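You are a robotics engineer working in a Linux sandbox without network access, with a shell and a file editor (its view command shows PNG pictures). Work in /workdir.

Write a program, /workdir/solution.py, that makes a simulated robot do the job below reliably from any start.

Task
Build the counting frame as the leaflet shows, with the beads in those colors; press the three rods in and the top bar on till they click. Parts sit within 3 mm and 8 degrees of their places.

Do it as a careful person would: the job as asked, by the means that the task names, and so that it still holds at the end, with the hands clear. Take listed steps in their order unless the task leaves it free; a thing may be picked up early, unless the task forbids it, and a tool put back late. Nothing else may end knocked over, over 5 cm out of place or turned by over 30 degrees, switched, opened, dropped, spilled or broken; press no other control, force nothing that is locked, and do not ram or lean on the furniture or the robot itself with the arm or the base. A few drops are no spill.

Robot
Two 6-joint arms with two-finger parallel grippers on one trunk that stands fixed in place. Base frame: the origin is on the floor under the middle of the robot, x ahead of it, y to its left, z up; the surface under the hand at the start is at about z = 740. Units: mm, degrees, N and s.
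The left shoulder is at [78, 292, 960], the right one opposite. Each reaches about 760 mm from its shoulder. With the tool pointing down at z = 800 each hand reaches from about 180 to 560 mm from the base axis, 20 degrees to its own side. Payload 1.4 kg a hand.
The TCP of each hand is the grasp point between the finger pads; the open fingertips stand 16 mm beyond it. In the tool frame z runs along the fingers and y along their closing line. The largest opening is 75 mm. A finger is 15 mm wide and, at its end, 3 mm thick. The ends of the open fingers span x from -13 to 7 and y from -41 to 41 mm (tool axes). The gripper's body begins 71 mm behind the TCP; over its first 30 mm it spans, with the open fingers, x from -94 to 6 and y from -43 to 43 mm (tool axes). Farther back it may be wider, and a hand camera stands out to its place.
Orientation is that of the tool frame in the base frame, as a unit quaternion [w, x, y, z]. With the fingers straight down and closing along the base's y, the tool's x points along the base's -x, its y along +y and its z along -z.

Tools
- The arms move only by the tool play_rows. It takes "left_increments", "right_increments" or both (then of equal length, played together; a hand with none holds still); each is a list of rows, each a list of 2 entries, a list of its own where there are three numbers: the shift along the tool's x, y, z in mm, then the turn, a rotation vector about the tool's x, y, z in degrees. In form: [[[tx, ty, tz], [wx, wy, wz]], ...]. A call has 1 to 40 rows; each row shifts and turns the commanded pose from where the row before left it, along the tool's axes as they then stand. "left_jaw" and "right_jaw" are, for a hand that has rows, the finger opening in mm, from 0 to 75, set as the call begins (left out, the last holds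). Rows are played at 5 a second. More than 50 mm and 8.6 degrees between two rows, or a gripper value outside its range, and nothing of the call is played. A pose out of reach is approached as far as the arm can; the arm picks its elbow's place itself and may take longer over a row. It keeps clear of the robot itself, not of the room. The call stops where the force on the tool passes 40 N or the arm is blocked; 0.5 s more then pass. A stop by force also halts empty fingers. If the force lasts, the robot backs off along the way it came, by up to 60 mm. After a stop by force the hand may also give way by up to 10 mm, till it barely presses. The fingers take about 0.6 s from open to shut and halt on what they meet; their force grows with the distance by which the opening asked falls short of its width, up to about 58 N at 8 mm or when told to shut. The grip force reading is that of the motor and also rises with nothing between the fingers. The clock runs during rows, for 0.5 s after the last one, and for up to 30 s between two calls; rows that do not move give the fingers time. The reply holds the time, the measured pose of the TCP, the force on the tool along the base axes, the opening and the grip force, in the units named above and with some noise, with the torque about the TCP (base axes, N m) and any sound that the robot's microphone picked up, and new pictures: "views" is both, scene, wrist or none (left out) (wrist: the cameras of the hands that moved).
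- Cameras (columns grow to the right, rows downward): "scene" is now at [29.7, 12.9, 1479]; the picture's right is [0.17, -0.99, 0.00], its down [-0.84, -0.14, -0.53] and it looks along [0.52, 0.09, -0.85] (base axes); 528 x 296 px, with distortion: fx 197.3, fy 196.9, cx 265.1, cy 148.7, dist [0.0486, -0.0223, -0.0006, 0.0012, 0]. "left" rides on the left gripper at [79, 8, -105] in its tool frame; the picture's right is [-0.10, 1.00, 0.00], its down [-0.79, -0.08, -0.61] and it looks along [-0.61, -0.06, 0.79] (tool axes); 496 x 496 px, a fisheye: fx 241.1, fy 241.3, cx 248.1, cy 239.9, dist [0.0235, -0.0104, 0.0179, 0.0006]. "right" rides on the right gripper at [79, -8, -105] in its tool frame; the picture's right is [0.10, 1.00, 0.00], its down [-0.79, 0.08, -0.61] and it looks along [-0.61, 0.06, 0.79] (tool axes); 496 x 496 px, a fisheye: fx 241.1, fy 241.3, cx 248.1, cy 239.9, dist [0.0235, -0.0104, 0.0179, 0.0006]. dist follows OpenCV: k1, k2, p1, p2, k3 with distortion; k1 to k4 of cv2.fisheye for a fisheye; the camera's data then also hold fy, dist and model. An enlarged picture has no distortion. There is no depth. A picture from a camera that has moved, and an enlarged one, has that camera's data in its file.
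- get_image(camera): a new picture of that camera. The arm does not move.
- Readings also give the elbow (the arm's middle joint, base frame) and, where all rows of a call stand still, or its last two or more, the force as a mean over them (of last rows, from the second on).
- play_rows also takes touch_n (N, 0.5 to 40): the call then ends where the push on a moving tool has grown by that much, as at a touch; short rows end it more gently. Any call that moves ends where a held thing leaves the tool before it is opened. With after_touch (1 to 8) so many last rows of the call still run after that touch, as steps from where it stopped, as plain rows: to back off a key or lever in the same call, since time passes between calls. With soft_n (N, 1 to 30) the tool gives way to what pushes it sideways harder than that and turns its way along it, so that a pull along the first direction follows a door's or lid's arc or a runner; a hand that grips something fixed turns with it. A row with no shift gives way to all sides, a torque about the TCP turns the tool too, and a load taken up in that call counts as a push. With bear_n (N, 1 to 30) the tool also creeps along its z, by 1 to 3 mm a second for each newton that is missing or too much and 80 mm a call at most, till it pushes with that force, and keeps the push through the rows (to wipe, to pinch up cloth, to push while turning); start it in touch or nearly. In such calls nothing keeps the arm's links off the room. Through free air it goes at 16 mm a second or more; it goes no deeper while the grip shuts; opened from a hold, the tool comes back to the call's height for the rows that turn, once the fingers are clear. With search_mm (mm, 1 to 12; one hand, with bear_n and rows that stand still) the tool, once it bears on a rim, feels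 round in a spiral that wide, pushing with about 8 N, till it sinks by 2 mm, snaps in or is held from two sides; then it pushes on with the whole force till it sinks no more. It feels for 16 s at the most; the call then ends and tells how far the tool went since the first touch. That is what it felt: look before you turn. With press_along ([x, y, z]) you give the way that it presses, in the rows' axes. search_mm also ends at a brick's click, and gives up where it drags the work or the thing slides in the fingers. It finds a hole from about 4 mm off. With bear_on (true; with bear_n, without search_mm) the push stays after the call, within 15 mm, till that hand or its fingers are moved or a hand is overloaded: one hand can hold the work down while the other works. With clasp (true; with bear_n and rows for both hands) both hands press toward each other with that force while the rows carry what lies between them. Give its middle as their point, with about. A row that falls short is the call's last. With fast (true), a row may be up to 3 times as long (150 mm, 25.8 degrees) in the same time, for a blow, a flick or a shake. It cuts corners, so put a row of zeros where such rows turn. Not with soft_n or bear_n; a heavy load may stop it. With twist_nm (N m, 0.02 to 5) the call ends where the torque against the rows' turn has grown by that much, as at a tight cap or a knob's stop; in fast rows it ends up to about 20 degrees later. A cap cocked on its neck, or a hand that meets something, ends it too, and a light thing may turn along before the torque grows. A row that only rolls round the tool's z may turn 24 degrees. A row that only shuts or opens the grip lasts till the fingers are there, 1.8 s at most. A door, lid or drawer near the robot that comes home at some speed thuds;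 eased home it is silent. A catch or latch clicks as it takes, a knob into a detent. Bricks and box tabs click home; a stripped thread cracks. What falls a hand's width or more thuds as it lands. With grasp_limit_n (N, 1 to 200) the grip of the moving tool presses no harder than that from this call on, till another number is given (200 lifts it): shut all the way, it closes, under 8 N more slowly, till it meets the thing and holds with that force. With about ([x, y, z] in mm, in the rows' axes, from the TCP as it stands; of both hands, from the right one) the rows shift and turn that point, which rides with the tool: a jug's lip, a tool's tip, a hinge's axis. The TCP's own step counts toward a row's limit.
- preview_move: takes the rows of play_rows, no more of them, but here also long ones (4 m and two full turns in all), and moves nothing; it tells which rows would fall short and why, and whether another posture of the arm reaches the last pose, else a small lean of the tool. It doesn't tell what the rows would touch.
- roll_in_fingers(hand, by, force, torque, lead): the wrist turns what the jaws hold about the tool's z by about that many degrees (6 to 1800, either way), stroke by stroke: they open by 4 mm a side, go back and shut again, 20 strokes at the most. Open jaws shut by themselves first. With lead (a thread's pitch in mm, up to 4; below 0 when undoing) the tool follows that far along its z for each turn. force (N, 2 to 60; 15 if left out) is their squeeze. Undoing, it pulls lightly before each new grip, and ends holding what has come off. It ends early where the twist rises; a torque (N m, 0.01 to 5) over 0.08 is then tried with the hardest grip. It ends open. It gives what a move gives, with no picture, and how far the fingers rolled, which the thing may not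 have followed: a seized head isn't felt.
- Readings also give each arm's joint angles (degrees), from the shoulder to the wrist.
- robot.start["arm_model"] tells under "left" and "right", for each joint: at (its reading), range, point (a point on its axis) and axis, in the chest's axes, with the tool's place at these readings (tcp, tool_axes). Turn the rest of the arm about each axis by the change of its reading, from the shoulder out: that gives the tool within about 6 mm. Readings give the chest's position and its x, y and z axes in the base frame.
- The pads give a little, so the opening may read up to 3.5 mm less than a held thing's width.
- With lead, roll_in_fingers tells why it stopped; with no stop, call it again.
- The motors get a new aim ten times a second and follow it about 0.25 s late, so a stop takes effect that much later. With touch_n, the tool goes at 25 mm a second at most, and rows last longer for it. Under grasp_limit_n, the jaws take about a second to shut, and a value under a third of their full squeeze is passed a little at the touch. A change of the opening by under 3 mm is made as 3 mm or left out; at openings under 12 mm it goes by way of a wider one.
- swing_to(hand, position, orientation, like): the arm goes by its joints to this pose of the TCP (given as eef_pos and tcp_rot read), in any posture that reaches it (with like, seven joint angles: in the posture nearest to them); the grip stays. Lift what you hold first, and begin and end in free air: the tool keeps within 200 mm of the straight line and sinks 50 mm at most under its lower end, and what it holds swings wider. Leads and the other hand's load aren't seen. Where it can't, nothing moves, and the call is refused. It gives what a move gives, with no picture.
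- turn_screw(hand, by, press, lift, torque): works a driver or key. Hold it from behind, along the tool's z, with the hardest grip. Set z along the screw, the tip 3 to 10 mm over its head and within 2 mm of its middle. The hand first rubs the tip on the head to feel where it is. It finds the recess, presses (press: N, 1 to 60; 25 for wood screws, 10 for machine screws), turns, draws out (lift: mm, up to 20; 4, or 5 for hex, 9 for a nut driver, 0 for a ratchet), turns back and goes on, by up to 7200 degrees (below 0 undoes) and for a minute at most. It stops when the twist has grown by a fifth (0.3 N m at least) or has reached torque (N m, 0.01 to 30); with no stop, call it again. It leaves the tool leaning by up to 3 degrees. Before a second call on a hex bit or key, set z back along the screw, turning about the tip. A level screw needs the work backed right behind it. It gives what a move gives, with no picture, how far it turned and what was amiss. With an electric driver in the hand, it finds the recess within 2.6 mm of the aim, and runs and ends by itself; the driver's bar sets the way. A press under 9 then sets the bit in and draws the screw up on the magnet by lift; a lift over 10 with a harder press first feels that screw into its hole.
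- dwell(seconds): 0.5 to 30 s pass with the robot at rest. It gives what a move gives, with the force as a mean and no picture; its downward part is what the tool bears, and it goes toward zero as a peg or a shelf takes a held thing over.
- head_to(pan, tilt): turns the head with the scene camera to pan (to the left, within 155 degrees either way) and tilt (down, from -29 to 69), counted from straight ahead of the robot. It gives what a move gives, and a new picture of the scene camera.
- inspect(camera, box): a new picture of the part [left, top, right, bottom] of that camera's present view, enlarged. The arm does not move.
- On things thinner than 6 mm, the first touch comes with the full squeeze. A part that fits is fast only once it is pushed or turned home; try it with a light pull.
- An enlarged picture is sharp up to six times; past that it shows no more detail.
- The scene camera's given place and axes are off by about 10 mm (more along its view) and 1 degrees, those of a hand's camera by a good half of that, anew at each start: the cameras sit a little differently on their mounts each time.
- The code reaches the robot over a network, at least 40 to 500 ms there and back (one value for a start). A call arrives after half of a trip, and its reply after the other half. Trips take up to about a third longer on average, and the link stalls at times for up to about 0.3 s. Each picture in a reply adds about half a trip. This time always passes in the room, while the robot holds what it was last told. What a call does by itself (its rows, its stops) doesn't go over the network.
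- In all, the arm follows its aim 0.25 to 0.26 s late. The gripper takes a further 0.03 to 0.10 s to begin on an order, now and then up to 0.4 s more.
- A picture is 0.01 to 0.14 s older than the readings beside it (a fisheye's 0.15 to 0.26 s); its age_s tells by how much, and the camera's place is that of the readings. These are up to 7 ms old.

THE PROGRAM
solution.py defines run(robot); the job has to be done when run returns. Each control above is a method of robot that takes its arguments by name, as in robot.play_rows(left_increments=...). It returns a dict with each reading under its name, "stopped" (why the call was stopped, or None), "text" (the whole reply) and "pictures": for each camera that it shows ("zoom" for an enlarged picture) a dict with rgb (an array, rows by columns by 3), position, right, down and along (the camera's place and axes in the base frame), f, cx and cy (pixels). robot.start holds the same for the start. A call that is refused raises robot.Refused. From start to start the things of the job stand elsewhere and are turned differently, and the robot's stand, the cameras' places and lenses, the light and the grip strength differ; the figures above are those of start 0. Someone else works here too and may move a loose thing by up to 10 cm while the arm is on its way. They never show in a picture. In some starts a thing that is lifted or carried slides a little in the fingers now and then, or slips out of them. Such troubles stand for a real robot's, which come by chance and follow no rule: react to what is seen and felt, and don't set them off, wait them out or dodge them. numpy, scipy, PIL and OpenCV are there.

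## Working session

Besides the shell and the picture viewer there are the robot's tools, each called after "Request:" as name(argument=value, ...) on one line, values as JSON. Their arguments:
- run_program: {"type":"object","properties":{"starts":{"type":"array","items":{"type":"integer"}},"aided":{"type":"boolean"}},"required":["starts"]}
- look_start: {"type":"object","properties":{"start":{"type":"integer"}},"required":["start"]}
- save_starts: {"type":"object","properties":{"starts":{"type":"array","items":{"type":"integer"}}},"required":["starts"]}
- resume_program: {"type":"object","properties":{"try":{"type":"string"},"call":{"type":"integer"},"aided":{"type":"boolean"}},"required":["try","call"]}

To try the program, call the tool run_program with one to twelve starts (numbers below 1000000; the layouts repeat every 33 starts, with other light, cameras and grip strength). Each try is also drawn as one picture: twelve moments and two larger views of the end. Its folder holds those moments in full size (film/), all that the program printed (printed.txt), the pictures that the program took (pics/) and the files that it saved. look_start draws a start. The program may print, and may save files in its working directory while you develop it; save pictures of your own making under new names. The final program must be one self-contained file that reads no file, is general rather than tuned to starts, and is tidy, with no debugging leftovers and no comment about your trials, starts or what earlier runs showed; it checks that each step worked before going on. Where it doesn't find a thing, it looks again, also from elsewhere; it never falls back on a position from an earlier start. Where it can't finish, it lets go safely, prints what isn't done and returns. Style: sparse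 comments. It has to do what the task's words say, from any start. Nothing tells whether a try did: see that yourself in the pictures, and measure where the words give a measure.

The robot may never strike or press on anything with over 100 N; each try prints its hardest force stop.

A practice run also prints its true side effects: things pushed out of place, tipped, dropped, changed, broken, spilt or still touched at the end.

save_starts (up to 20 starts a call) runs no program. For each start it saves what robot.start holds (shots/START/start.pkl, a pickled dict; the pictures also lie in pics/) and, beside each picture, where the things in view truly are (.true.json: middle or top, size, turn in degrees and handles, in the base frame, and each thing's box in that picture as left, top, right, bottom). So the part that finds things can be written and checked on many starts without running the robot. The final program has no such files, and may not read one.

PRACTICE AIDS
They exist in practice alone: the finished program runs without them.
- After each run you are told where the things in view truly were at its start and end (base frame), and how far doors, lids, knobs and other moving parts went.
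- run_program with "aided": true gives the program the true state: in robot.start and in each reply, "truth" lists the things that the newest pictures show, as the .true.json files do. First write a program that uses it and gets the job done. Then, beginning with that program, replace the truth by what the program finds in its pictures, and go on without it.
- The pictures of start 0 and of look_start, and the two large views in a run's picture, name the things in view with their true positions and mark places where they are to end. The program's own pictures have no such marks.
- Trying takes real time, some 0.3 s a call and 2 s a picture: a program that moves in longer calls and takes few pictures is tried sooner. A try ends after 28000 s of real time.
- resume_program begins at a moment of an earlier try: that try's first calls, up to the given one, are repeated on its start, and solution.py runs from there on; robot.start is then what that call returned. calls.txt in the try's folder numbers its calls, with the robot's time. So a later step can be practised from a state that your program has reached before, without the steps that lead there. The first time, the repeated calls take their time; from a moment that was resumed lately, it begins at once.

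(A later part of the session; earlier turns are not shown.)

```bash
cd /workdir && cat src/a_geom.py src/c_vision.py
```

```text
"""Builds the counting frame: rods, beads, middle beam, yellow beads, top bar."""
import functools
import itertools

import cv2
import numpy as np
from scipy.spatial import ConvexHull, cKDTree
from scipy.spatial.transform import Rotation

TABLE = 740.0
HANDS = ("left", "right")
SIDE = {"left": 1, "right": -1}
UP = np.array([0.0, 0.0, 1.0])
norm = np.linalg.norm


# ---------------------------------------------------------------- geometry

def spin(axis, degrees):
    c, s = np.cos(np.radians(degrees)), np.sin(np.radians(degrees))
    i, j = (axis + 1) % 3, (axis + 2) % 3
    R = np.eye(3)
    R[i, i], R[i, j], R[j, i], R[j, j] = c, -s, s, c
    return R


def frame(p=(0, 0, 0), R=None):
    T = np.eye(4)
    T[:3, 3] = p
    if R is not None:
        T[:3, :3] = R
    return T


def flat(x, y, z, yaw=0.0):
    return frame((x, y, z), spin(2, yaw))


def inv(T):
    return frame(-T[:3, :3].T @ T[:3, 3], T[:3, :3].T)


def carry(T, P):
    return np.asarray(P, float) @ T[:3, :3].T + T[:3, 3]


def turn(degrees):
    return cv2.Rodrigues(np.radians(np.array(degrees, float)))[0]


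def turn_of(R):
    return np.degrees(Rotation.from_matrix(R).as_rotvec())


def step(v):
    return frame(v[:3], turn(v[3:]))


def step_of(T):
    return np.r_[T[:3, 3], turn_of(T[:3, :3])]


def shifted(T, by):
    return frame(T[:3, 3] + by, T[:3, :3])


def raised(T, by):
    return shifted(T, UP * by)


def between(A, B, s):
    R = A[:3, :3] @ turn(s * turn_of(A[:3, :3].T @ B[:3, :3]))
    return frame((1 - s) * A[:3, 3] + s * B[:3, 3], R)


def yaw_of(T):
    return np.degrees(np.arctan2(T[1, 0], T[0, 0]))


def wrap(a, period=360.0):
    return (a + period / 2) % period - period / 2


def unit(v):
    return v / (norm(v, axis=-1, keepdims=True) + 1e-12)


def lean_of(T):
    return np.degrees(np.arccos(np.clip(T[2, 2], -1, 1)))


def aligning(a, b):
    """The least rotation that takes direction a to direction b."""
    c = np.cross(a, b)
    return turn(unit(c) * np.degrees(np.arctan2(norm(c), a @ b)))


def circle(r, z, x=0.0, y=0.0, n=32):
    a = np.arange(n) * 2 * np.pi / n
    return np.c_[x + r * np.cos(a), y + r * np.sin(a), np.full(n, float(z))]


def lathe(profile, x=0.0, y=0.0, n=32):
    return np.vstack([circle(r, z, x, y, n) for r, z in profile])


def block(xs, ys, zs):
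    return np.array(list(itertools.product(xs, ys, zs)), float)


def oblong(x, y, z):
    return np.array([[-x, -y, z], [x, -y, z], [x, y, z], [-x, y, z]], float)


class Solid:
    """A convex body, for hiding and for clearance."""

    def __init__(self, points):
        planes = np.unique(ConvexHull(points).equations.round(4), axis=0)
        self.points, self.normals, self.offsets = points, planes[:, :3], planes[:, 3]
        self.centre = (points.min(0) + points.max(0)) / 2
        self.radius = norm(points - self.centre, axis=1).max()

    def distance(self, P):
        return (P @ self.normals.T + self.offsets).max(-1)

    def hides(self, eye, P, margin):
        a = self.normals @ eye + self.offsets - margin
        d = (P - eye) @ self.normals.T
        d[np.abs(d) < 1e-9] = 1e-9
        t = -a / d
        enter = np.maximum(np.where(d < 0, t, 0).max(1), 0)
        leave = np.minimum(np.where(d > 0, t, 1).min(1), 1 - 2.0 / norm(P - eye, axis=1))
        return enter < leave


# ---------------------------------------------------------------- pictures

# hue from, hue to, least and most saturation, least brightness (grey is 1)
COLOURS = {
    "red": (-14, 11, 0.42, 2, 0.09),
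    "blue": (210, 255, 0.40, 2, 0.09),
    "green": (98, 155, 0.36, 2, 0.07),
    "yellow": (41, 64, 0.52, 2, 0.22),
    "orange": (11, 29, 0.48, 2, 0.25),
    "brown": (13, 32, 0.42, 2, 0.18),
    "brass": (28, 54, 0.66, 2, 0.20),
    "tan": (27, 62, 0.19, 0.64, 0.42),
    "warm": (22, 62, 0.17, 2, 0.08),
    "white": (0, 360, -1, 0.17, 0.85),
}


def ramp(x, width):
    return np.clip(0.5 + x / width, 0, 1)


def likeness(rgb, colour):
    hsv = cv2.cvtColor(rgb, cv2.COLOR_RGB2HSV)
    h, s, v = hsv[..., 0], hsv[..., 1], hsv[..., 2]
    if colour == "black":
        return ramp(0.55 - v, 0.2) * ramp(0.12 - s * v, 0.06)
    h0, h1, s0, s1, v0 = COLOURS[colour]
    hue = 1.0 if h1 - h0 >= 360 else ramp((h1 - h0) / 2 - np.abs(wrap(h - (h0 + h1) / 2)), 5)
    return hue * ramp(s - s0, 0.12) * ramp(s1 - s, 0.1) * ramp(v - v0, min(v0, 0.15))


def grey_of(rgb):
    rgb = rgb.reshape(-1, 3).astype(np.float32)
    top = rgb.max(1)
    dull = (top > 70) & (top < 245) & (top - rgb.min(1) < 0.2 * top)
    return np.median(rgb[dull & (rgb[:, 1] < 0.527 * (rgb[:, 0] + rgb[:, 2]))], 0)


class Picture:
    def __init__(self, data, grey):
        self.rgb = cv2.GaussianBlur(data["rgb"].astype(np.float32), (0, 0), 0.7) / grey
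        self.size = np.array(self.rgb.shape[1::-1])
        self.f = np.array([data["f"], data.get("fy", data["f"])])
        self.c = np.array([data["cx"], data["cy"]])
        self.lens, self.k = data.get("model"), data.get("dist")
        u, _, vt = np.linalg.svd(np.array([data["right"], data["down"], data["along"]]).T)
        self.read = frame(data["position"], u @ vt)
        self.pose = self.read

    def bend(self, r):
        k, r2 = self.k, r * r
        if self.lens == "fisheye":
            return 1 + r2 * (k[0] + r2 * (k[1] + r2 * (k[2] + r2 * k[3])))
        return 1 + r2 * (k[0] + r2 * k[1]) if self.lens else np.ones_like(r)

    def pixels(self, P):
        """Pixels of points given in the camera's frame."""
        side = norm(P[..., :2], axis=-1) + 1e-9
        if self.lens == "fisheye":
            r = np.arctan2(side, P[..., 2])
        else:
            r = side / np.maximum(P[..., 2], 1e-3)
        return P[..., :2] * (r * self.bend(np.minimum(r, 1.5)) / side)[..., None] * self.f + self.c

    def rays(self, uv):
        u = (np.asarray(uv, float) - self.c) / self.f
        r = bent = norm(u, axis=-1) + 1e-9
        for _ in range(8):
            r = bent / self.bend(r)
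        angle = r if self.lens == "fisheye" else np.arctan(r)
        return np.concatenate([u * (np.sin(angle) / bent)[..., None], np.cos(angle)[..., None]], -1)

    def project(self, P):
        return self.pixels(carry(inv(self.pose), P))

    def on_level(self, uv, z):
        d = self.rays(uv) @ self.pose[:3, :3].T
        return self.pose[:3, 3] + d * (z - self.pose[2, 3]) / np.minimum(d[..., 2:], -1e-3)

    def shows(self, uv, rim=3):
        inside = ((uv >= rim) & (uv < self.size - 1 - rim)).all(-1)
        return inside & (norm(uv - self.c, axis=-1) < 272) if self.lens == "fisheye" else inside

    def sample(self, uv):
        return cv2.remap(self.rgb, uv.astype(np.float32), None, cv2.INTER_LINEAR,
                         borderMode=cv2.BORDER_REPLICATE)


class Edge:
    """The outline of a convex body or, given the way it faces, the rim of a flat patch or hole."""

    def __init__(self, points, colour, solid=0, facing=None, hole=False, heights=None, dense=1.0):
        self.points, self.colour, self.solid = points, colour, solid
        self.facing, self.hole, self.heights, self.dense = facing, hole, heights, dense
        self.centre = points.mean(0)

    def moved(self, T, solid):
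        return Edge(carry(T, self.points), self.colour, self.solid + solid,
                    None if self.facing is None else T[:3, :3] @ self.facing, self.hole,
                    self.heights and tuple(np.add(self.heights, T[2, 3])), self.dense)

    def samples(self, eye, f):
        """Points along the edge, and points a little off the coloured side."""
        if self.facing is not None and unit(eye - self.centre) @ self.facing < (0.15 if self.hole else 0.04):
            return np.zeros((2, 0, 3))
        along = unit(self.centre - eye)
        across = aligning(UP, along)[:, :2]
        d = self.points - eye
        plane = (d @ across) / np.maximum(d @ along, 1.0)[:, None]
        ring = cv2.convexHull(plane.astype(np.float32) * 1000, returnPoints=False).ravel()
        if len(ring) < 3:
            return np.zeros((2, 0, 3))
        a, b = d[ring], d[np.roll(ring, -1)]
        normals = unit(np.cross(a, b)) * (1 if self.hole else -1)
        normals *= np.sign(np.sum(np.cross(a, b) @ along))
        ends = np.cumsum(norm(unit(b) - unit(a), axis=1))
        n = int(np.clip(self.dense * ends[-1] * f / 5, 14, 90 * self.dense))
        at = (np.arange(n) + 0.5) / n * ends[-1]
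        i = np.searchsorted(ends, at)
        begins = np.r_[0, ends[:-1]]
        s = ((at - begins[i]) / (ends[i] - begins[i]))[:, None]
        ra, rb = norm(a[i], axis=1)[:, None], norm(b[i], axis=1)[:, None]
        s = s * ra / (s * ra + (1 - s) * rb)
        P = eye + a[i] * (1 - s) + b[i] * s
        keep = np.ones(n, bool)
        if self.heights:
            keep = (P[:, 2] > self.heights[0]) & (P[:, 2] < self.heights[1])
        return np.array([P, P + normals[i] * 0.1])[:, keep]


def visible_edges(pic, model, T, screens):
    """Unhidden edge points of a model at T (camera frame), their pixels, normals and colours."""
    eye = inv(T)[:3, 3]
    parts = [e.samples(eye, pic.f[0]) for e in model.edges]
    P, Q = np.concatenate(parts, 1)
    index = np.repeat(np.arange(len(parts)), [p.shape[1] for p in parts])
    C = carry(T, P)
    uv = pic.pixels(C)
    keep = pic.shows(uv) & (C[:, 2] > 15)
    own = np.array([e.solid for e in model.edges])[index]
    for i, solid in enumerate(model.solids):
        keep &= (own == i) | ~solid.hides(eye, P, 0.4)
    for solid, to_solid, margin in screens:
        if keep.any():
            keep[keep] = ~solid.hides(to_solid[:3, 3], carry(to_solid, C[keep]), margin)
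    normal = unit(pic.pixels(carry(T, Q[keep])) - uv[keep])
    return P[keep], uv[keep], normal, np.array([e.colour for e in model.edges])[index[keep]]


def find_edges(pic, uv, normal, colours, reach, rim):
    """How far along each normal its edge lies (px), how well it shows, and whether it could."""
    pitch = max(0.5, reach.max() / 28)
    half, gap, deep = (max(1, round(px / pitch)) for px in (1.0, 2.0, max(rim, 2.0)))
    n = int(np.ceil(reach.max() / pitch)) + deep + 1
    t = np.arange(-n, n + 1) * pitch
    line = uv[:, None] + t[:, None] * normal[:, None]
    side = normal[:, None, ::-1] * [1, -1]
    rgb = (pic.sample(line - side) + pic.sample(line) + pic.sample(line + side)) / 3
    change = np.roll(rgb, half, 1) - np.roll(rgb, -half, 1)
    strength = norm(change, axis=2)
    score, blind = np.zeros_like(strength), rgb[:, n].max(1) < 0.12
    for colour in set(colours):
        k = colours == colour
        like = likeness(rgb[k], colour)
        inner, outer = np.maximum(np.roll(like, gap, 1), 0.7 * np.roll(like, deep, 1)), np.roll(like, -gap, 1)
        blind[k] |= np.minimum(inner, outer)[:, n] > 0.5
        if colour in ("white", "black"):
            strength[k] = np.maximum(change[k].sum(2) * (0.6 if colour == "white" else -0.6), 0)
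            outer = outer * 0.3
        if colour == "warm":
            tint = rgb[k] / (rgb[k].mean(2, keepdims=True) + 0.05)
            strength[k] = 2 * norm(np.roll(tint, half, 1) - np.roll(tint, -half, 1), axis=2)
        score[k] = strength[k] / (strength[k] + 0.25) * inner * (1 - 0.8 * outer)
    peak = (strength >= np.roll(strength, 1, 1)) & (strength > np.roll(strength, -1, 1))
    score *= peak & (np.abs(t) <= reach[:, None])
    best = (score * np.exp(-0.7 * (t / reach[:, None]) ** 2)).argmax(1).clip(1, 2 * n - 1)
    rows = np.arange(len(uv))
    a, b, c = (strength[rows, best + i] for i in (-1, 0, 1))
    offset = t[best] + pitch * np.clip(0.5 * (a - c) / np.minimum(a - 2 * b + c, -1e-6), -1, 1)
    return offset, np.clip((score[rows, best] - 0.04) / 0.3, 0, 1), blind


class Fit:
    """A model's pose in the camera's frame, fitted to the edges in pictures from one place.

    The seventh unknown is how far all edges seem to lie outward, in pixels.
    """

    def __init__(self, pics, model, guess, cover, screens=(), reach=6.0):
        prior = np.pad(np.linalg.inv(cover), (0, 1))
        prior[6, 6] = 1 / model.blur**2
        self.pose, self.share, self.count = guess, 0.0, 0
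        T = guess
        for mm in [reach * 0.6**i for i in range(8) if reach * 0.6**i > 1.2] + [1.2, 1.0]:
            found = list(filter(None, (self.measure(pic, model, T, screens, mm) for pic in pics)))
            if not found:
                return
            J, offset, weight, blind, scale = (np.concatenate(x) for x in zip(*found))
            drift, v = np.r_[step_of(inv(guess) @ T), 0], np.zeros(7)
            for width in (0.7, 0.45, 0.3, 0.2, 0.2):
                soft = np.maximum(scale * width, 0.45)
                w = weight / (1 + ((offset - J @ v) / soft) ** 2) ** 2 / (2 * soft) ** 2
                info = J.T @ (J * w[:, None])
                v = np.linalg.solve(info + prior, J.T @ (w * offset) - prior @ drift)
            T = T @ step(v[:6])
        hit = (weight > 0.15) & (np.abs(offset - J @ v) < np.maximum(0.9, 0.45 * scale))
        self.pose, self.count = T, int(hit.sum())
        due, ways = np.where(blind & ~hit, 0.35, 1), np.abs(unit(J[:, :3])) > 0.1
        self.share = min(self.count / due.sum(), 0.2 + ((hit * 1.0 @ ways + 1) / (due @ ways + 1)).min())
        self.info = info[:6, :6] - np.outer(info[6, :6], info[6, :6]) / (info[6, 6] + prior[6, 6])
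        self.pull = (self.info + prior[:6, :6]) @ step_of(inv(guess) @ T)

    @staticmethod
    def measure(pic, model, T, screens, mm):
        P, uv, normal, colours = visible_edges(pic, model, T, screens)
        if len(P) < 6:
            return None
        per_mm = pic.f[0] / norm(carry(T, P), axis=1)
        scale = np.maximum(mm * per_mm, 2.0)
        J = [((pic.pixels(carry(T @ step(e * 0.02), P)) - uv) * normal).sum(1) / 0.02
             for e in np.eye(6)]
        return np.transpose(J + [np.ones(len(P))]), *find_edges(pic, uv, normal, colours, scale, per_mm.mean()), scale

    def finding(self, floor):
        """W and r such that W times the step from the guess is r, with unit noise."""
        value, axes = np.linalg.eigh(self.info)
        value, axes = value[value > 1e-3], axes[:, value > 1e-3]
        noise = np.diag(max(1.0, self.count / 60) / value) + axes.T @ np.diag(np.square(floor)) @ axes
        white = np.linalg.inv(np.linalg.cholesky(noise))
        return white @ axes.T, white @ (axes.T @ self.pull / value)


def shows_ferrule(pics, T):
    """Whether the lower end of a rod at T (camera frame) is of a deeper colour than its wood."""
    P = carry(T, block((-2, 2), (-2, 2), np.array([5, 8, 11, 25, 30, 35]) - ROD / 2))
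    for pic in pics:
        if pic.shows(pic.pixels(P)).all():
            s = cv2.cvtColor(pic.sample(pic.pixels(P).reshape(4, 6, 2)), cv2.COLOR_RGB2HSV)[..., 1]
            return s[:, :3].mean() > s[:, 3:].mean() + 0.12
    return False


class TopView:
    """Pictures from one place, laid out on a level just over the table."""

    CORNER, CELL, SHAPE, LEVEL = np.array([150.0, -660.0]), 2.0, (350, 620), TABLE + 10

    def __init__(self, pics):
        P = self.place(np.moveaxis(np.indices(self.SHAPE), 0, -1))
        P = np.dstack([P, np.full(self.SHAPE, self.LEVEL)])
        self.pic, self.then, self.rgb = pics[0], pics[0].pose, np.zeros(P.shape, np.float32)
        for pic in pics:
            C = carry(inv(pic.pose), P)
            uv = pic.pixels(C)
            shown = pic.shows(uv, 1) & (C[..., 2] > 20)
            self.rgb[shown] = pic.sample(uv)[shown]

    def place(self, cells):
        return self.CORNER + np.asarray(cells) * self.CELL

    def peaks(self, score, least, apart, most):
        score = score.copy()
        for _ in range(most):
            i, j = np.unravel_index(score.argmax(), score.shape)
            if score[i, j] < least:
                return
            yield i, j
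            cv2.circle(score, (int(j), int(i)), int(apart), -1, -1)

    def at_height(self, xy, z):
        """Where a point of this view lies, by the camera's pose as it is now believed."""
        ray = self.pic.pose[:3, :3] @ carry(inv(self.then), (*xy, self.LEVEL))
        return (self.pic.pose[:3, 3] + ray * (z - self.pic.pose[2, 3]) / ray[2])[:2]

    def discs(self, colour, most=9):
        r = norm(np.indices((31, 31)) - 15, axis=0) * self.CELL
        inner, outer = (r > 7) & (r < 15), (r > 23) & (r < 28)
        kernel = inner / inner.sum() - 1.2 * outer / outer.sum()
        score = cv2.filter2D(likeness(self.rgb, colour), -1, kernel.astype(np.float32))
        return [flat(*self.at_height(self.place(cell), TABLE + 8), TABLE + 8)
                for cell in self.peaks(score, 0.35, 26 / self.CELL, most)]

    def oblongs(self, colour, length, width, top, most=6):
        """Likely places (x, y and yaw) of a box of this colour and size."""
        like = likeness(self.rgb, colour)
        if colour == "white":
            like *= ramp(self.rgb.min(2) - 1.15, 0.3)
        like = cv2.resize(like, None, fx=0.5, fy=0.5, interpolation=cv2.INTER_AREA)
        u, v = (np.indices((67, 67)) - 33) * 2 * self.CELL
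        scores, yaws = [], np.arange(0, 180, 4.0)
        for a in np.radians(yaws):
            out = np.maximum(np.abs(u * np.cos(a) + v * np.sin(a)) - length / 2,
                             np.abs(v * np.cos(a) - u * np.sin(a)) - width / 2)
            inner, outer = ramp(-out, 4), ramp(6 - np.abs(out - 12), 4)
            scores.append(cv2.filter2D(like, -1, (inner / inner.sum() - outer / outer.sum())))
        scores = np.array(scores)
        return [(*self.at_height(self.place((2 * i + 0.5, 2 * j + 0.5)), top), yaws[scores[:, i, j].argmax()])
                for i, j in self.peaks(scores.max(0), 0.25, 20 / self.CELL, most)]
```

```bash
cd /workdir && cat an50.py lg.py rep.py tr.py ed.py; ls runs | tail -30; for s in 2 10 17 18 19 7; do echo "== $s"; cat runs/024_start$s/printed.txt | cut -c1-1500 | head -40; done
```

```text
import pickle,glob,sys
exec(open('solution.py').read())
for f in sorted(glob.glob('runs/023_*/log.pkl')):
    L=pickle.load(open(f,'rb'))
    P=[(i,k,r) for i,(n,k,r) in enumerate(L) if n=='play_rows' and 'right_increments' in k]
    own=None
    for j,(i,k,r) in enumerate(P):
        T=pose_read(r,'right')
        if k.get('right_jaw')==0 and 9<r['right_gripper_width']<13:
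            own=inv(T)@frame((*carry(T,(-3,0,4))[:2],T[2,3]-81))
        if len(k['right_increments'])==11 and [len(p[1]['right_increments']) for p in P[j-5:j]]==[5,3,3,3,3]:
            E=[pose_read(p[2],'right')@own for p in P[j-6:j+2]]
            way=unit(E[0][:3,2]*(1,1,0));side=np.cross(UP,way)
            d=np.array([e[:3,3]-E[0][:3,3] for e in E])
            print(f[14:16],i,'way',(d@way)[1:7],'side',(d@side)[[1,5,6]],'z',d[1:7,2],'Fz',np.array([p[2]['right_force'][2] for p in P[j-6:j]]).round())
# lg.py RUN lo hi : readings per call
import pickle,sys,numpy as np
np.set_printoptions(precision=1,suppress=True,linewidth=200)
L=pickle.load(open(f'runs/{sys.argv[1]}/log.pkl','rb'));p=0
for i,(n,k,r) in enumerate(L):
    p+=n in('get_image','inspect')
    if int(sys.argv[2])<=i<=int(sys.argv[3]):
        if n=='play_rows':
            h='right' if 'right_increments' in k else 'left'
            print(i,r['t'],h[0],len(k[h+'_increments']),k.get(h+'_jaw',''),np.array(r[h+'_eef_pos']),np.array(r[h+'_force']).round(),r[h+'_gripper_width'],r.get('heard',''))
        elif k.get('camera')!='scene' or n=='get_image': print(i,n,k.get('camera'),'p',p)
# rep.py RUN : replays a run with its own code and dumps the state before each look -> RUN/st/pNNN.pkl
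import sys,glob,json,pickle,os,copy,io,contextlib
import cv2
def data(f):
    d=json.load(open(f[:-4]+'.json'));d['rgb']=cv2.imread(f)[...,::-1];return d
def files(run):
    return sorted(glob.glob(run+'/pics/*.png'),key=lambda f:int(f.split('/')[-1].split('_')[0]))
class End(BaseException): pass
class Replay:
    class Refused(Exception): pass
    def __init__(s,run):
        s.all=pickle.load(open(run+'/log.pkl','rb'));s.start=dict(s.all[0][2]);fs=files(run)
        s.start['pictures']={f[:-4].split('_')[-1]:data(f) for f in fs[:3]}
        s.files=fs[4:];s.n=0;s.log=[0]
    def __getattr__(s,name):
        def f(**k):
            if len(s.log)>=len(s.all): raise End()
            n,a,r=s.all[len(s.log)];s.log.append(0)
            if n!=name: print('DIVERGED at',len(s.log),n,name);raise End()
            r=dict(r)
            if n in('get_image','inspect'):
                r['pictures']={k['camera'] if n=='get_image' else 'zoom':data(s.files[s.n])};s.n+=1
            return r
        return f
if __name__=='__main__':
    run_=sys.argv[1].rstrip('/')
    exec(open(run_+'/solution.py').read())
    os.makedirs(run_+'/st',exist_ok=True)
    R=Replay(run_)
    def dump(job,tag,args):
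        rb=job.robot;job.robot=None;pics=job.__dict__.pop('pics',None)
        for a in job.arms: a.robot=None
        pickle.dump((job,tag,args),open(f'{run_}/st/p{R.n:03d}_{tag}.pkl','wb'))
        job.robot=rb;job.pics=pics
        for a in job.arms: a.robot=rb
    def hook(name):
        f0=getattr(Job,name)
        def f(self,*a,**k):
            dump(self,name,(a,k) if name!='search' else None);return f0(self,*a,**k)
        setattr(Job,name,f)
    for n in ('look','survey','fetch','calibrate'): hook(n)
    try: Job(R).build()
    except End: pass
    print()
# tr.py run n tag 'python statement using job,args' 'expr printed after each play' : continues a replay from a saved state
import sys,pickle,glob
sys.argv,A=sys.argv[:1],sys.argv[1:]
import rep
run_='runs/'+A[0];exec(open(run_+'/solution.py').read())
def note(*a): pass
R=rep.Replay(run_);lo,hi=map(int,A[1].split('-'))
job=Job(R);p0=Arm.play
def play(self,rows,jaw=None,**k):
    try: p0(self,rows,jaw,**k)
    finally:
        if lo<=len(R.log)-1<=hi: arm=self;print(len(R.log)-1,'p',R.n,len(rows),jaw,eval(A[2]))
        if len(R.log)>hi: raise rep.End()
Arm.play=play
try: job.build()
except rep.End: pass
def sub(f,*pairs):
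    f={'a':'a_geom','c':'c_vision','d':'d_models','e':'e_arm','f':'f_world','g':'g_plan','h':'h_job'}.get(f,f);f=f if '.' in f else f'/workdir/src/{f}.py'
    s=open(f).read()
    for a,b in pairs:
        if isinstance(a,tuple): i=s.index(a[0]);j=s.index(a[1],i);s=s[:i]+b+s[j:]
        else:
            assert s.count(a)==1,(s.count(a),a);s=s.replace(a,b)
    open(f,'w').write(s)
020_start6
021_start8
022_start1
022_start3
022_start5
022_start6
022_start8
022_start9
023_start10
023_start11
023_start12
023_start13
023_start14
023_start15
023_start16
023_start4
023_start5
023_start6
023_start7
023_start8
024_start10
024_start11
024_start16
024_start17
024_start18
024_start19
024_start2
024_start5
024_start7
024_start8
== 2
|0 
  !! #35 p16 the right arm stopped: let go at [ 408. -236.  878.] !! 
  !! #46 p23 the right arm stopped: stopped in row 27 (right hand): the held thing left the tool; the commanded pose is now the measured one !! DROPPED lost beam [379. -52.] found beam [375. -13. 746.] 0 1.00 missing ['rod'] s1.8:1:2 F14 |1 s2.3:2:2 F14 |2 search 321 -276 found rod [ 321. -276.  746.] 90 0.95 lay [342.  92.] d6 d3 s1.8:-0:2 miss13 s1.8:-1:1 miss14 s1.8:-1:3 miss13 s1.8:-2:1 miss13 s1.8:0:1 F14 |3 |4 
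  !! #253 p63 the left arm stopped: let go at [544.   8. 944.] !! DROPPED missing ['red'] |5 |6 search 620 20 found red [614.  19. 756.] 61 0.90 d3 |7 |8 |9 |10 |11 
  !! #416 p113 the right arm stopped: let go at [ 471. -290.  840.] !! DROPPED found green [ 468. -410.  748.] 0 1.00 |12 |13 |14 retry green p136 found green [231. 267. 748.] 0 0.91 
  !! #481 p136 the green part is not where it was !! |15 |16 |17 
  !! #557 p160 the left arm stopped: let go at [389. 172. 842.] !! DROPPED found yellow [413. 160. 748.] 0 1.00 fo50 |18 fo60 |19 
  !! #610 p178 the right arm stopped: let go at [363. -34. 929.] !! DROPPED found bar [348. -32. 749.] 0 0.99 
  !! #627 p186 the right arm stopped: let go at [358. -36. 878.] !! DROPPED found bar [352. -31. 749.] 0 0.99 F10 The counting frame is built.
== 10
|0 
  !! #35 p16 the right arm stopped: let go at [ 424. -214.  897.] !! retry rod p25 
  !! #49 p25 the rod part is not where it was !! lost beam [ 385. -119.] lost bar [313. -84.] found beam [ 304. -124.  746.] 0 0.78 found bar [284. -83. 749.] 0 1.00 lay [350.  12.] <thud> 
  !! #73 p34 the right arm stopped: let go at [ 541. -342.  878.] !! lost rod [349.  13.] missing ['rod'] retry rod p43 
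  !! #87 p43 the rod part is not where it was !! missing ['rod'] lay [350.  12.] s1.8:0:0 F18 |1 retry rod p58 
  !! #139 p58 the rod part is not where it was !! missing ['rod', 'rod'] search 401 -31 found rod [351. -49. 746.] 90 0.79 retry rod p68 found rod [351. -46. 746.] 90 0.88 
  !! #157 p68 the rod part is not where it was !! found rod [406. -37. 746.] 90 0.78 s1.8:-0:1 F18 |2 lay [350.  12.] s2.7:1:3 F18 |3 |4 |5 |6 |7 fo60 |8 |9 fo57 |10 |11 |12 d3 |13 |14 |15 rake beam [ 306. -124.] [ 39. 145.] found beam [344.  21. 746.] 0 1.00 
  !! #517 p164 the right arm stopped: let go at [350.  40. 840.] !! DROPPED found beam [357.  22. 746.] 0 1.00 |16 |17 |18 |19 
  !! #611 p192 the right arm stopped: let go at [292. -64. 885.] !! DROPPED found bar [287. -79. 749.] 0 1.00 F18 The counting frame is built.
== 17
room-8 |0 s1.8:2:2 F14 |1 
  !! #64 p20 the right arm stopped: let go at [ 551. -247.  884.] !! lost green [ 551. -273.] found green [ 548. -300.  748.] 0 1.00 retry rod p29 
  !! #78 p29 the rod part is not where it was !! lost beam [465. -66.] found beam [436. -69. 746.] 0 1.00 lay [ 478. -100.] <thud> s3.1:7:4 miss15 s1.8:2:1 F10 |2 retry rod p44 
  !! #142 p44 the rod part is not where it was !! missing ['rod'] search 510 504 search 474 -31 search 510 504 search 474 -31 search 471 -101 search 640 -80 search 640 100 search 640 -260 room-1 search 640 280 search 480 -80 search 480 100 search 480 -260 search 480 280 search 320 -80 search 320 100 search 320 -260 search 320 280 
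  !! #198 p68 a rod part can't be found !! missing ['rod'] search 445 564 room-19 
  !! #208 p75 there is no clear way !! missing ['rod'] search 807 -192 search 510 504 search 445 564 search 474 -35 search 474 -35 search 471 -101 search 640 -80 search 640 100 search 640 -260 room-0 search 640 280 search 480 -80 search 480 100 search 480 -260 search 480 280 search 320 -80 search 320 100 search 320 -260 search 320 280 
  !! #260 p99 a rod part can't be found !! missing ['rod'] search 510 504 search 807 -196 search 474 -35 search 474 -35 search 807 -196 search 471 -101 search 640 -80 search 640 100 search 640 -260 room-0 search 640 280 search 480 -80 search 480 100 search 480 -260 search 480 280 search 320 -80 search 320 100 search 320 -260 search 320 280 
  !! #311 p122 a rod part can't be found !! Not finished, as a rod part can't be found. Still to be fitted: rod, red, red, red, red, blue, blue, blue, blue, green, green, green, green, beam, yellow, yellow, yellow, bar
== 18
|0 
  !! #35 p16 the right arm stopped: let go at [ 408. -217.  877.] !! retry rod p25 
  !! #49 p25 the rod part is not where it was !! lost beam [373. -15.] found beam [346.  -3. 746.] 0 1.00 lay [ 478. -196.] 
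  !! #73 p34 the right arm stopped: let go at [ 427. -216.  874.] !! lost rod [ 474. -194.] missing ['rod'] room-1 retry rod p43 
  !! #87 p43 the rod part is not where it was !! lost beam [347.  -2.] found beam [331.  66. 746.] 0 1.00 missing ['rod'] lay [ 478. -196.] s1.8:2:2 F14 |1 retry rod p58 found rod [ 482. -129.  757.] 102 0.75 
  !! #138 p58 the rod part is not where it was !! missing ['rod'] m [ -5.  -0. -15.] s2.3:7:4 miss14 
  !! #193 p70 the right arm stopped: stopped in row 3 (right hand): the held thing left the tool; the commanded pose is now the measured one !! DROPPED missing ['rod', 'rod'] search 683 -104 found rod [544.  45. 746.] 90 0.80 
  !! #209 p79 no rod part is within reach !! missing ['rod'] 
  !! #218 p86 no rod part is within reach !! missing ['rod'] 
  !! #227 p93 no rod part is within reach !! Not finished, as no rod part is within reach. Still to be fitted: rod, rod, red, red, red, red, blue, blue, blue, blue, green, green, green, green, beam, yellow, yellow, yellow, bar
== 19
|0 
  !! #35 p16 the right arm stopped: let go at [ 509. -246.  892.] !! retry rod p25 
  !! #49 p25 the rod part is not where it was !! lost beam [ 359. -141.] found beam [ 339. -135.  746.] 0 1.00 lay [438.  36.] <thud> 
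  !! #73 p34 the right arm stopped: let go at [ 499. -203.  892.] !! DROPPED lost rod [436.  35.] lost red [ 548. -227.] found rod [502.   2. 746.] 90 0.87 found red [ 555. -233.  748.] 0 1.00 missing ['rod'] s1.8:1:0 F14 |1 s1.8:0:2 F18 seat 0.63/59 [-0. -0.] |2 search 341 472 search 341 472 search 501 -205 search 640 -80 search 640 100 search 640 -260 search 640 280 search 480 -80 search 480 100 search 480 -260 search 480 280 search 320 -80 search 320 100 search 320 -260 search 320 280 
  !! #188 p64 a rod part can't be found !! missing ['rod'] search 703 -321 search 405 403 search 345 472 search 345 472 search 703 -321 search 501 -205 search 640 -80 search 640 100 search 640 -260 search 640 280 search 480 -80 search 480 100 search 480 -260 search 480 280 search 320 -80 search 320 100 search 320 -260 search 320 280 
  !! #246 p89 a rod part can't be found !! missing ['rod'] search 409 403 search 703 -321 search 345 472 search 345 472 search 409 403 search 703 -321 search 501 -205 found rod [ 509. -182.  752.] 88 0.77 retry rod p105 d13 m [6. 2. 2.] lay [382.  44.] room-1 d5 s2.3:0:3 miss12 s1.8:-2:2 miss13 s2.3:-1:2 miss13 s1.8:-0:2 miss13 s1.8:-1:2 miss12 s3.1:11:3 miss15 
  !! #390 p121 a rod doesn't go into its hole !! room-8 s1.8:-2:1 miss12 s2.7:7:2 miss14 s2.7:8:4 miss14 s2.7:8:4 miss14 s1.8:-3:1 miss12 s2.7:6:5 miss14 
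  !! #499 p140 a rod doesn't go into its hole !! room-6 lay [454.  52.] s1.8:-0:2 miss12 s1.8:-2:2 miss13 s1.8:-1:3 miss13 s1.8:-2:3 miss13 s1.8:-1:2 miss13 s1.8:-2:1 miss13 
  !! #602 p161 a rod doesn't go into its hole !! Not finished, as a rod doesn't go into its hole. Still to be fitted: rod, red, red, red, red, blue, blue, blue, blue, green, green, green, green, beam, yellow, yellow, yellow, bar
lay [454.  52.] 
== 7
|0 
  !! #35 p16 the right arm stopped: let go at [ 492. -391.  872.] !! retry rod p25 
  !! #49 p25 the rod part is not where it was !! lay [422.  20.] <thud> s1.8:1:2 F14 |1 s1.8:1:2 F14 |2 retry rod p42 
  !! #126 p42 the rod part is not where it was !! missing ['rod'] search 405 355 search 473 -11 found rod [470.  -9. 746.] 86 0.77 ro59 d5 ro53 m [ 2. -2. -1.] lay [430.  20.] 
  !! #156 p54 the left arm stopped: let go at [436.  18. 797.] !! DROPPED missing ['rod'] search 429 13 search 405 355 search 429 13 search 341 419 search 341 419 search 405 355 search 434 15 search 640 -80 search 640 100 search 640 -260 search 640 280 search 480 -80 search 480 100 search 480 -260 search 480 280 search 320 -80 search 320 100 found rod [432.  16. 746.] 90 0.85 ro61 lay [422.  20.] retry rod p82 
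  !! #227 p82 the rod part is not where it was !! missing ['rod'] search 417 17 search 417 17 search 405 355 search 341 419 search 695 -353 search 695 -353 search 421 18 search 640 -80 search 640 100 search 640 -260 search 640 280 search 480 -80 search 480 100 search 480 -260 search 480 280 search 320 -80 search 320 100 found rod [420.  19. 746.] 90 0.91 retry rod p108 ro55 retry rod p110 
  !! #294 p110 the rod part is not where it was !! ro42 s2.3:1:2 
  !! #330 p119 the left arm stopped: stopped in row 4 (left hand): the arm was blocked; the commanded pose is now the measured one !! Not finished, as the left arm stopped: stopped in row 4 (left hand): the arm was blocked; the commanded pose is now the measured one. Still to be fitted: rod, red, red, red, red, blue, blue, blue, blue, green, green, green, green, beam, yellow, yellow, yellow, bar
lay [422.  20.] room-0 
  !! #331 p119 the left arm stopped: row 20 (row 20: joint 4 at its end (1 is at the shoulder); short by 18.0 mm and 5.0 degrees) !! lay [422.  20.] 
```

```bash
cd /workdir && python lg.py 024_start2 125 235 | cut -c1-120 | head -120
```

```text
125 230.4 r 6  [ 315.7 -276.6  798.6] [ 0. -1. -2.] 10.5 
126 235.2 r 19  [347.9  77.1 799.5] [-2. -3.  2.] 10.5 
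127 get_image right p 42
128 237.0 r 4  [351.5  77.6 771.5] [-5. -7.  2.] 10.5 
129 238.4 r 4  [349.2  75.8 761.7] [3. 4. 4.] 10.5 
130 239.9 r 3 30.0 [342.7  75.6 762.6] [1. 4. 2.] 29.6 
131 241.5 r 5  [347.1  71.5 795.2] [ 0.  2. -2.] 29.6 
132 258.6 r 32  [ 214. -461.  998.] [ 3. -0.  1.] 29.6 
133 265.1 l 28 30.0 [339.4  84.2 800.2] [-1. -2.  3.] 29.9 
134 get_image left p 43
135 266.6 l 3  [343.8  89.  787.5] [-1.  0.  0.] 29.9 
136 get_image left p 44
137 268.0 l 2  [343.8  89.6 788.2] [ 3. -3. -1.] 29.9 
138 269.8 l 5  [342.1  88.3 759. ] [ 3. -4.  0.] 29.9 
139 271.4 l 4 0.0 [342.6  89.2 758.6] [-2.  3.  1.] 10.9 
140 273.2 l 6  [345.7  87.8 803.8] [ 4. -4. -2.] 10.9 
141 280.2 l 27  [463.4 -92.6 851.7] [-4.  3.  0.] 10.9 
142 282.0 l 5  [ 454.1 -106.4  847.4] [-2.  6.  1.] 10.9 
143 get_image left p 45
144 inspect left p 46
145 283.6 l 2  [ 450.7 -107.3  842.5] [-1.  2.  2.] 10.9 
146 get_image left p 47
147 inspect left p 48
148 285.4 l 3  [ 451.7 -105.8  837.3] [-3.  2.  1.] 10.9 
149 286.5 l 2  [ 454.2 -104.7  838.3] [-2.  2.  1.] 10.9 
150 287.9 l 4  [ 454.2 -104.7  838.3] [-2.  2.  1.] 10.9 
151 289.6 l 5  [ 453.3 -105.4  834.6] [-0. -0.  2.] 10.9 
152 290.8 l 3  [ 451.  -108.3  834.4] [0. 1. 2.] 10.9 
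153 292.1 l 3  [ 449.2 -109.6  834. ] [-2.  4.  3.] 10.9 
154 293.3 l 3  [ 448.4 -110.3  834. ] [1. 2. 4.] 10.9 
155 294.5 l 3  [ 448.2 -110.7  834. ] [0. 5. 3.] 10.9 
156 296.0 l 4  [ 448.2 -110.7  834. ] [0. 4. 3.] 10.9 
157 298.8 l 11  [463.4 -94.4 835.8] [ 0. -1.  4.] 10.9 
158 300.5 l 5  [464.4 -94.7 852.1] [-1. -0. -1.] 10.9 
159 302.1 l 5  [ 453.1 -108.8  847.8] [0. 1. 1.] 10.9 
160 get_image left p 49
161 inspect left p 50
162 304.3 l 5  [ 450.8 -107.8  838.7] [-1.  2.  1.] 10.9 
163 305.8 l 4  [ 450.8 -107.8  838.7] [-2.  3.  1.] 10.9 
164 307.4 l 5  [ 451.  -108.2  834.6] [-2.  3.  3.] 10.9 
165 308.6 l 3  [ 450.5 -108.7  834.2] [-0.  3.  3.] 10.9 
166 309.9 l 3  [ 449.7 -109.8  834.1] [-1.  2.  1.] 10.9 
167 311.1 l 3  [ 448.7 -110.8  833.9] [1. 2. 4.] 10.9 
168 312.4 l 3  [ 448.4 -111.1  833.8] [1. 3. 4.] 10.9 
169 313.8 l 4  [ 448.4 -111.1  833.8] [1. 4. 2.] 10.9 
170 316.7 l 11  [462.6 -94.3 836.6] [-2.  1.  7.] 10.9 
171 318.5 l 6  [463.1 -94.4 851.2] [-0.  1. -3.] 10.9 
172 320.1 l 5  [ 452.2 -108.4  844.9] [-3.  5.  0.] 10.9 
173 get_image left p 51
174 inspect left p 52
175 322.0 l 3  [ 452.1 -107.8  837.8] [-0.  2.  1.] 10.9 
176 323.1 l 2  [ 452.4 -107.7  838.1] [-2.  3.  1.] 10.9 
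177 324.2 l 2  [ 453.2 -108.6  839.8] [ 0.  0. -0.] 10.9 
178 325.6 l 4  [ 453.1 -108.9  839.7] [-2.  3.  0.] 10.9 
179 327.5 l 5  [ 452.6 -108.5  834.3] [-1.  3.  4.] 10.9 
180 328.7 l 3  [ 451.4 -110.2  834.2] [0. 2. 2.] 10.9 
181 330.0 l 3  [ 450.9 -111.5  834.1] [-1.  2.  4.] 10.9 
182 331.2 l 3  [ 450.3 -112.   834. ] [0. 3. 3.] 10.9 
183 332.4 l 3  [ 450.  -112.4  834. ] [0. 4. 3.] 10.9 
184 333.9 l 4  [ 450.  -112.4  834. ] [-0.  5.  3.] 10.9 
185 336.7 l 11  [463.3 -94.9 836.6] [-3.  2.  7.] 10.9 
186 338.6 l 6  [463.  -96.6 854.6] [ 0.  1. -3.] 10.9 
187 340.2 l 5  [ 451.4 -107.1  845.2] [-2.  3.  1.] 10.9 
188 get_image left p 53
189 inspect left p 54
190 342.0 l 3  [ 450.3 -107.7  840.1] [-0.  0.  1.] 10.9 
191 343.5 l 4  [ 450.2 -107.8  840. ] [-1.  2.  2.] 10.9 
192 345.1 l 5  [ 450.3 -106.8  834.7] [-0. -1.  4.] 10.9 
193 346.3 l 3  [ 449.4 -108.4  834.6] [-2.  4.  4.] 10.9 
194 347.6 l 3  [ 449.1 -108.9  834.5] [-1.  4.  2.] 10.9 
195 348.8 l 3  [ 448.9 -109.4  834.4] [-0.  3.  3.] 10.9 
196 350.1 l 3  [ 448.6 -109.7  834.7] [-0.  4.  2.] 10.9 
197 351.5 l 4  [ 448.6 -109.7  834.7] [-1.  4.  3.] 10.9 
198 354.4 l 11  [463.8 -92.8 836.9] [-2.  1.  8.] 10.9 
199 356.2 l 6  [465.9 -91.9 854.8] [-1. -0. -2.] 10.9 
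200 357.9 l 5  [ 454.4 -110.6  845.8] [-3.  5.  2.] 10.9 
201 get_image left p 55
202 inspect left p 56
203 359.9 l 4  [ 454.3 -110.9  840.2] [1. 0. 1.] 10.9 
204 361.0 l 2  [ 452.5 -107.3  835.6] [-1.  0.  1.] 10.9 
205 362.0 l 2  [ 455.6 -108.8  838.9] [-2.  2. -1.] 10.9 
206 363.4 l 4  [ 455.4 -108.9  838.7] [-2.  2.  0.] 10.9 
207 365.1 l 5  [ 455.5 -109.1  834.1] [-1.  0.  3.] 10.9 
208 366.3 l 3  [ 452.4 -111.9  833.5] [-1.  4.  4.] 10.9 
209 367.6 l 3  [ 451.5 -112.9  833.5] [0. 4. 2.] 10.9 
210 368.8 l 3  [ 451.7 -114.5  832.4] [2. 1. 2.] 10.9 
211 370.1 l 3  [ 451.4 -114.8  832.3] [2. 2. 2.] 10.9 
212 371.5 l 4  [ 451.4 -114.8  832.3] [1. 1. 2.] 10.9 
213 374.3 l 11  [465.1 -95.3 830.8] [ 1. -1.  1.] 10.9 
214 375.8 l 4  [464.4 -95.1 824.9] [0. 0. 3.] 10.9 
215 377.2 l 4  [464.4 -95.1 825. ] [ 0. -2.  3.] 10.9 
216 378.7 l 4  [464.3 -94.6 823.6] [-0.  0.  7.] 10.9 
217 380.1 l 4  [463.3 -94.2 821.6] [-1.  1. 11.] 10.9 
218 381.6 l 4  [461.2 -92.8 817.4] [-2. -0. 16.] 10.9 snap
219 383.4 l 6  [464.2 -94.9 823.4] [-4.  4.  2.] 10.9 
220 384.8 l 3 28.0 [463.2 -96.3 823.3] [-2.  1.  1.] 27.7 
221 386.7 l 6  [424.2 -76.6 828.4] [ 2. -2. -2.] 27.9 
222 388.8 l 7 30.0 [ 412.  -102.2  919.2] [-2.  6. -2.] 30.8 
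223 get_image left p 57
224 400.6 l 32  [214.1 463.4 996.7] [2. 0. 2.] 30.8 
225 407.8 r 32 48.0 [289.6 108.6 799. ] [-2. -4. -0.] 47.6 
226 get_image right p 58
227 409.4 r 3  [288.6 106.9 784.3] [-0. -1.  1.] 47.6 
228 411.0 r 5  [288.4 110.1 756.7] [1. 0. 2.] 47.6 
229 412.6 r 4 0.0 [288.2 110.6 756.7] [ 1. -0.  1.] 32.6 
230 414.5 r 6  [290.1 111.5 801.3] [-0. -0. -1.] 32.6 
231 419.0 r 17  [467.6 -26.4 919.2] [-8. -6. -2.] 32.6 
232 get_image right p 59
233 inspect right p 60
234 420.8 r 3  [468.2 -24.5 912.7] [ 0.  2. -0.] 32.6 
235 421.9 r 2  [469.1 -27.1 913.2] [-8. -5. -2.] 32.6 
```

```bash
cd /workdir && cat v2.py v.py mont.py | head -90; ls runs/024_start2/pics | sed -n 50,62p
```

```text
# v2.py sc run:n ... : overlay after a look (zoom only with z)
exec(open('off.py').read())
ims=[];sc=float(sys.argv[1])
for a in sys.argv[2:]:
    run,n=a.split(':')[:2];job,(args,kw)=state('runs/'+run,int(n)-1);arm=args[0]
    try: job.look(*args,**kw)
    except Trouble as e: print(e)
    for pic in job.pics[a.endswith('z'):]: ims.append(overlay(job,arm,pic,set(list(args[1:])),sc*496/pic.size[0]))
    print(a,job.robot.n,arm.name,[t.kind for t in args[1:]],arm.q,arm.pose[:3,3])
sheet(ims,2)
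# v.py sc run:n ... : overlay of beliefs before a look
exec(open('off.py').read())
ims=[];sc=float(sys.argv[1])
for a in sys.argv[2:]:
    run,n=a.split(':');job,(args,kw)=state('runs/'+run,int(n)-1);arm=args[0]
    pics=[job.photo(arm)]+([job.photo(arm,(0,0,1,1))] if kw.get('closely') is not None else [])
    for pic in pics: ims.append(overlay(job,arm,pic,set(list(args[1:])+job.in_view(pics[0])),sc*496/pic.size[0]))
    print(a,job.robot.n,arm.name,[t.kind for t in args[1:]],arm.q,arm.pose[:3,3])
sheet(ims,2)
import sys,cv2,numpy as np
# mont.py cols scale files...
cols=int(sys.argv[1]);sc=float(sys.argv[2]);fs=sys.argv[3:]
ims=[]
for f in fs:
    i=cv2.imread(f); i=cv2.resize(i,None,fx=sc,fy=sc,interpolation=cv2.INTER_CUBIC if sc>1 else cv2.INTER_AREA)
    cv2.putText(i,f.split('/')[-1][:-4],(3,14),0,.5,(255,0,255),1); ims.append(i)
H=max(i.shape[0] for i in ims);W=max(i.shape[1] for i in ims)
rows=(len(ims)+cols-1)//cols
m=np.zeros((rows*H,cols*W,3),np.uint8)
for k,i in enumerate(ims): m[k//cols*H:k//cols*H+i.shape[0],k%cols*W:k%cols*W+i.shape[1]]=i
cv2.imwrite('/workdir/tmp/m.png',m)
055_zoom.png
056_zoom.json
056_zoom.png
057_zoom.json
057_zoom.png
064_scene.json
064_scene.png
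065_zoom.json
065_zoom.png
066_zoom.json
066_zoom.png
067_zoom.json
067_zoom.png
```

```bash
cd /workdir && cat off.py; ls runs/024_start2/st 2>/dev/null | head -3; [ -d runs/024_start2/st ] || timeout 550 python rep.py runs/024_start2 | tail -c 300
```

```text
import sys,glob,json,pickle,time
import os
_fs=sorted(glob.glob('src/*.py'))
if os.environ.get('OLD'):
    exec(open('runs/'+os.environ['OLD']+'/solution.py').read());_fs=[f for f in _fs if f[4] in os.environ.get('NEW','')]
exec(''.join(open(f).read() for f in _fs))
np.set_printoptions(precision=1,suppress=True,linewidth=200)
def data(f):
    d=json.load(open(f[:-4]+'.json'));d['rgb']=cv2.imread(f)[...,::-1];return d
class Fake:
    class Refused(Exception): pass
    def __init__(s,run):
        s.n=int(run.split('start')[1].strip('/'));s.start=pickle.load(open(f'shots/{s.n%33}/start.pkl','rb'))
        s.files=sorted(glob.glob(run+'/pics/*.png'),key=lambda f:int(f.split('/')[-1].split('_')[0]));
        for f in s.files[:3]: s.start['pictures'][f[:-4].split('_')[-1]]=data(f)
        s.files=s.files[4:]
    def get_image(s,camera): return {'pictures':{camera:data(s.files.pop(0))}}
    def inspect(s,camera,box): return {'pictures':{'zoom':data(s.files.pop(0))}}
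def truth(n):
    th={}
    for f in glob.glob(f'shots/{n%33}/pics/*.true.json'):
        for t in json.load(open(f))['things']: th[(t['name'],tuple(t['centre']))]=t
    return list(th.values())
def paint(pic,sc=1): return cv2.resize((np.clip(pic.rgb*.6,0,1)*255).astype(np.uint8)[...,::-1],None,fx=sc,fy=sc,interpolation=cv2.INTER_CUBIC).copy()
def draw(img,pic,model,T,screens=(),sc=1,mm=1.2):
    P,uv,n,c=visible_edges(pic,model,T,screens)
    if len(P)<3: return img
    scale=np.maximum(mm*pic.f[0]/norm(carry(T,P),axis=1),2);o,w=find_edges(pic,uv,n,c,scale,scale.mean()/mm)[:2]
    for a,oo,ww,s in zip(uv,o,w,scale):
        ok=ww>.15 and abs(oo)<max(.9,.45*s)
        cv2.circle(img,tuple((((a+.5)*sc-.5)*16).astype(int)),14,(0,255,0) if ok else (255,0,255),-1,cv2.LINE_AA,4)
    return img
def note(*a): print(*a,end=' ')
class Pics:
    class Refused(Exception): pass
    def __init__(s,run,n):
        s.files=sorted(glob.glob(run+'/pics/*.png'),key=lambda f:int(f.split('/')[-1].split('_')[0]))[4:];s.n=n;s.log=[]
    def get_image(s,camera): s.n+=1;return {'pictures':{camera:data(s.files[s.n-1])}}
    def inspect(s,camera,box): s.n+=1;return {'pictures':{'zoom':data(s.files[s.n-1])}}
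def state(run,n,tag='look'):
    """the state before the look that took picture number n (0-based) or the last before"""
    fs=[f for f in sorted(glob.glob(f'{run}/st/p*_{tag}.pkl')) if int(f.split('/')[-1][1:4])<=n]
    job,tag,args=pickle.load(open(fs[-1],'rb'));job.robot=Pics(run,int(fs[-1].split('/')[-1][1:4]))
    for a in job.arms: a.robot=job.robot
    return job,args
def overlay(job,eye,pic,things,sc=1.5):
    img=paint(pic,sc)
    for t in things:
        T=job.relation(eye,pic,t)[0];draw(img,pic,t.model,T,job.screens(eye,pic,t,T),sc)
    return img
def sheet(ims,cols,f='tmp/m.png'):
    H=max(i.shape[0] for i in ims);W=max(i.shape[1] for i in ims);rows=(len(ims)+cols-1)//cols
    m=np.zeros((rows*H,cols*W,3),np.uint8)
    for k,i in enumerate(ims): m[k//cols*H:k//cols*H+i.shape[0],k%cols*W:k%cols*W+i.shape[1]]=i
    cv2.imwrite(f,m)
def readings(run):
    """for each picture, the last readings of both arms"""
    out=[];last={}
    for k,a,r in pickle.load(open(run+'/log.pkl','rb')):
        if k in('get_image','inspect'): out.append(dict(last))
        else: last.update({k:v for k,v in r.items() if k!='heard'})
    return out
p024_find.pkl
p038_find.pkl
```

```bash
cd /workdir && ls runs/024_start2/pics/*.png | wc -l; (timeout 570 python rep.py runs/024_start2 > tmp/rep2.txt 2>&1 &) ; sleep 150; tail -c 400 tmp/rep2.txt; ls runs/024_start2/st | tr '\n' ' '
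```

```text
201
 |15 |16 |17 
  !! #557 p160 the left arm stopped: let go at [389. 172. 842.] !! DROPPED found yellow [413. 160. 748.] 0 1.00 fo50 |18 fo60 |19 
  !! #610 p178 the right arm stopped: let go at [363. -34. 929.] !! DROPPED found bar [348. -32. 749.] 0 0.99 
  !! #627 p186 the right arm stopped: let go at [358. -36. 878.] !! DROPPED found bar [352. -31. 749.] 0 0.99 F10 The counting frame is built.

p000_survey.pkl p007_calibrate.pkl p011_calibrate.pkl p015_fetch.pkl p015_look.pkl p016_survey.pkl p023_fetch.pkl p023_survey.pkl p024_find.pkl p030_fetch.pkl p030_look.pkl p031_look.pkl p033_look.pkl p034_fetch.pkl p034_look.pkl p035_look.pkl p037_look.pkl p038_fetch.pkl p038_find.pkl p040_look.pkl p042_look.pkl p043_look.pkl p044_look.pkl p046_look.pkl p048_look.pkl p050_look.pkl p052_look.pkl p054_look.pkl p056_look.pkl p057_fetch.pkl p057_look.pkl p058_look.pkl p060_look.pkl p062_fetch.pkl p062_look.pkl p063_survey.pkl p070_fetch.pkl p070_look.pkl p071_look.pkl p073_look.pkl p075_fetch.pkl p075_look.pkl p076_look.pkl p078_look.pkl p080_look.pkl p082_fetch.pkl p084_look.pkl p085_look.pkl p086_look.pkl p088_look.pkl p090_look.pkl p092_fetch.pkl p092_look.pkl p093_look.pkl p095_look.pkl p097_fetch.pkl p097_look.pkl p098_look.pkl p100_look.pkl p102_fetch.pkl p102_look.pkl p103_look.pkl p105_look.pkl p107_fetch.pkl p107_look.pkl p108_look.pkl p110_look.pkl p112_fetch.pkl p112_look.pkl p113_survey.pkl p120_fetch.pkl p120_look.pkl p121_look.pkl p123_look.pkl p125_fetch.pkl p125_look.pkl p126_look.pkl p128_look.pkl p130_fetch.pkl p130_look.pkl p131_look.pkl p133_look.pkl p135_fetch.pkl p135_look.pkl p136_survey.pkl p143_fetch.pkl p143_look.pkl p144_look.pkl p146_look.pkl p148_fetch.pkl p148_look.pkl p149_look.pkl p151_look.pkl p152_fetch.pkl p152_look.pkl p153_look.pkl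 p155_look.pkl p157_look.pkl p159_fetch.pkl p159_look.pkl p160_survey.pkl p167_fetch.pkl p167_look.pkl p168_look.pkl p170_look.pkl p172_fetch.pkl p172_look.pkl p173_look.pkl p175_look.pkl p177_fetch.pkl p177_look.pkl p178_survey.pkl p185_fetch.pkl p185_look.pkl p186_survey.pkl p193_fetch.pkl p193_look.pkl p194_look.pkl p196_look.pkl 
```

```bash
cd /workdir && OLD=024_start2 python v2.py 1.1 024_start2:45 024_start2:49
```

```text
d3 024_start2:45 46 left ['rod', 'foot'] [ 54.1  42.3 102.8 -27.3 119.7   0.4] [ 450.5 -106.7  851.7]
024_start2:49 50 left ['rod', 'foot'] [ 54.1  42.3 100.7 -23.  119.6   2.2] [ 450.  -109.5  852.3]
```

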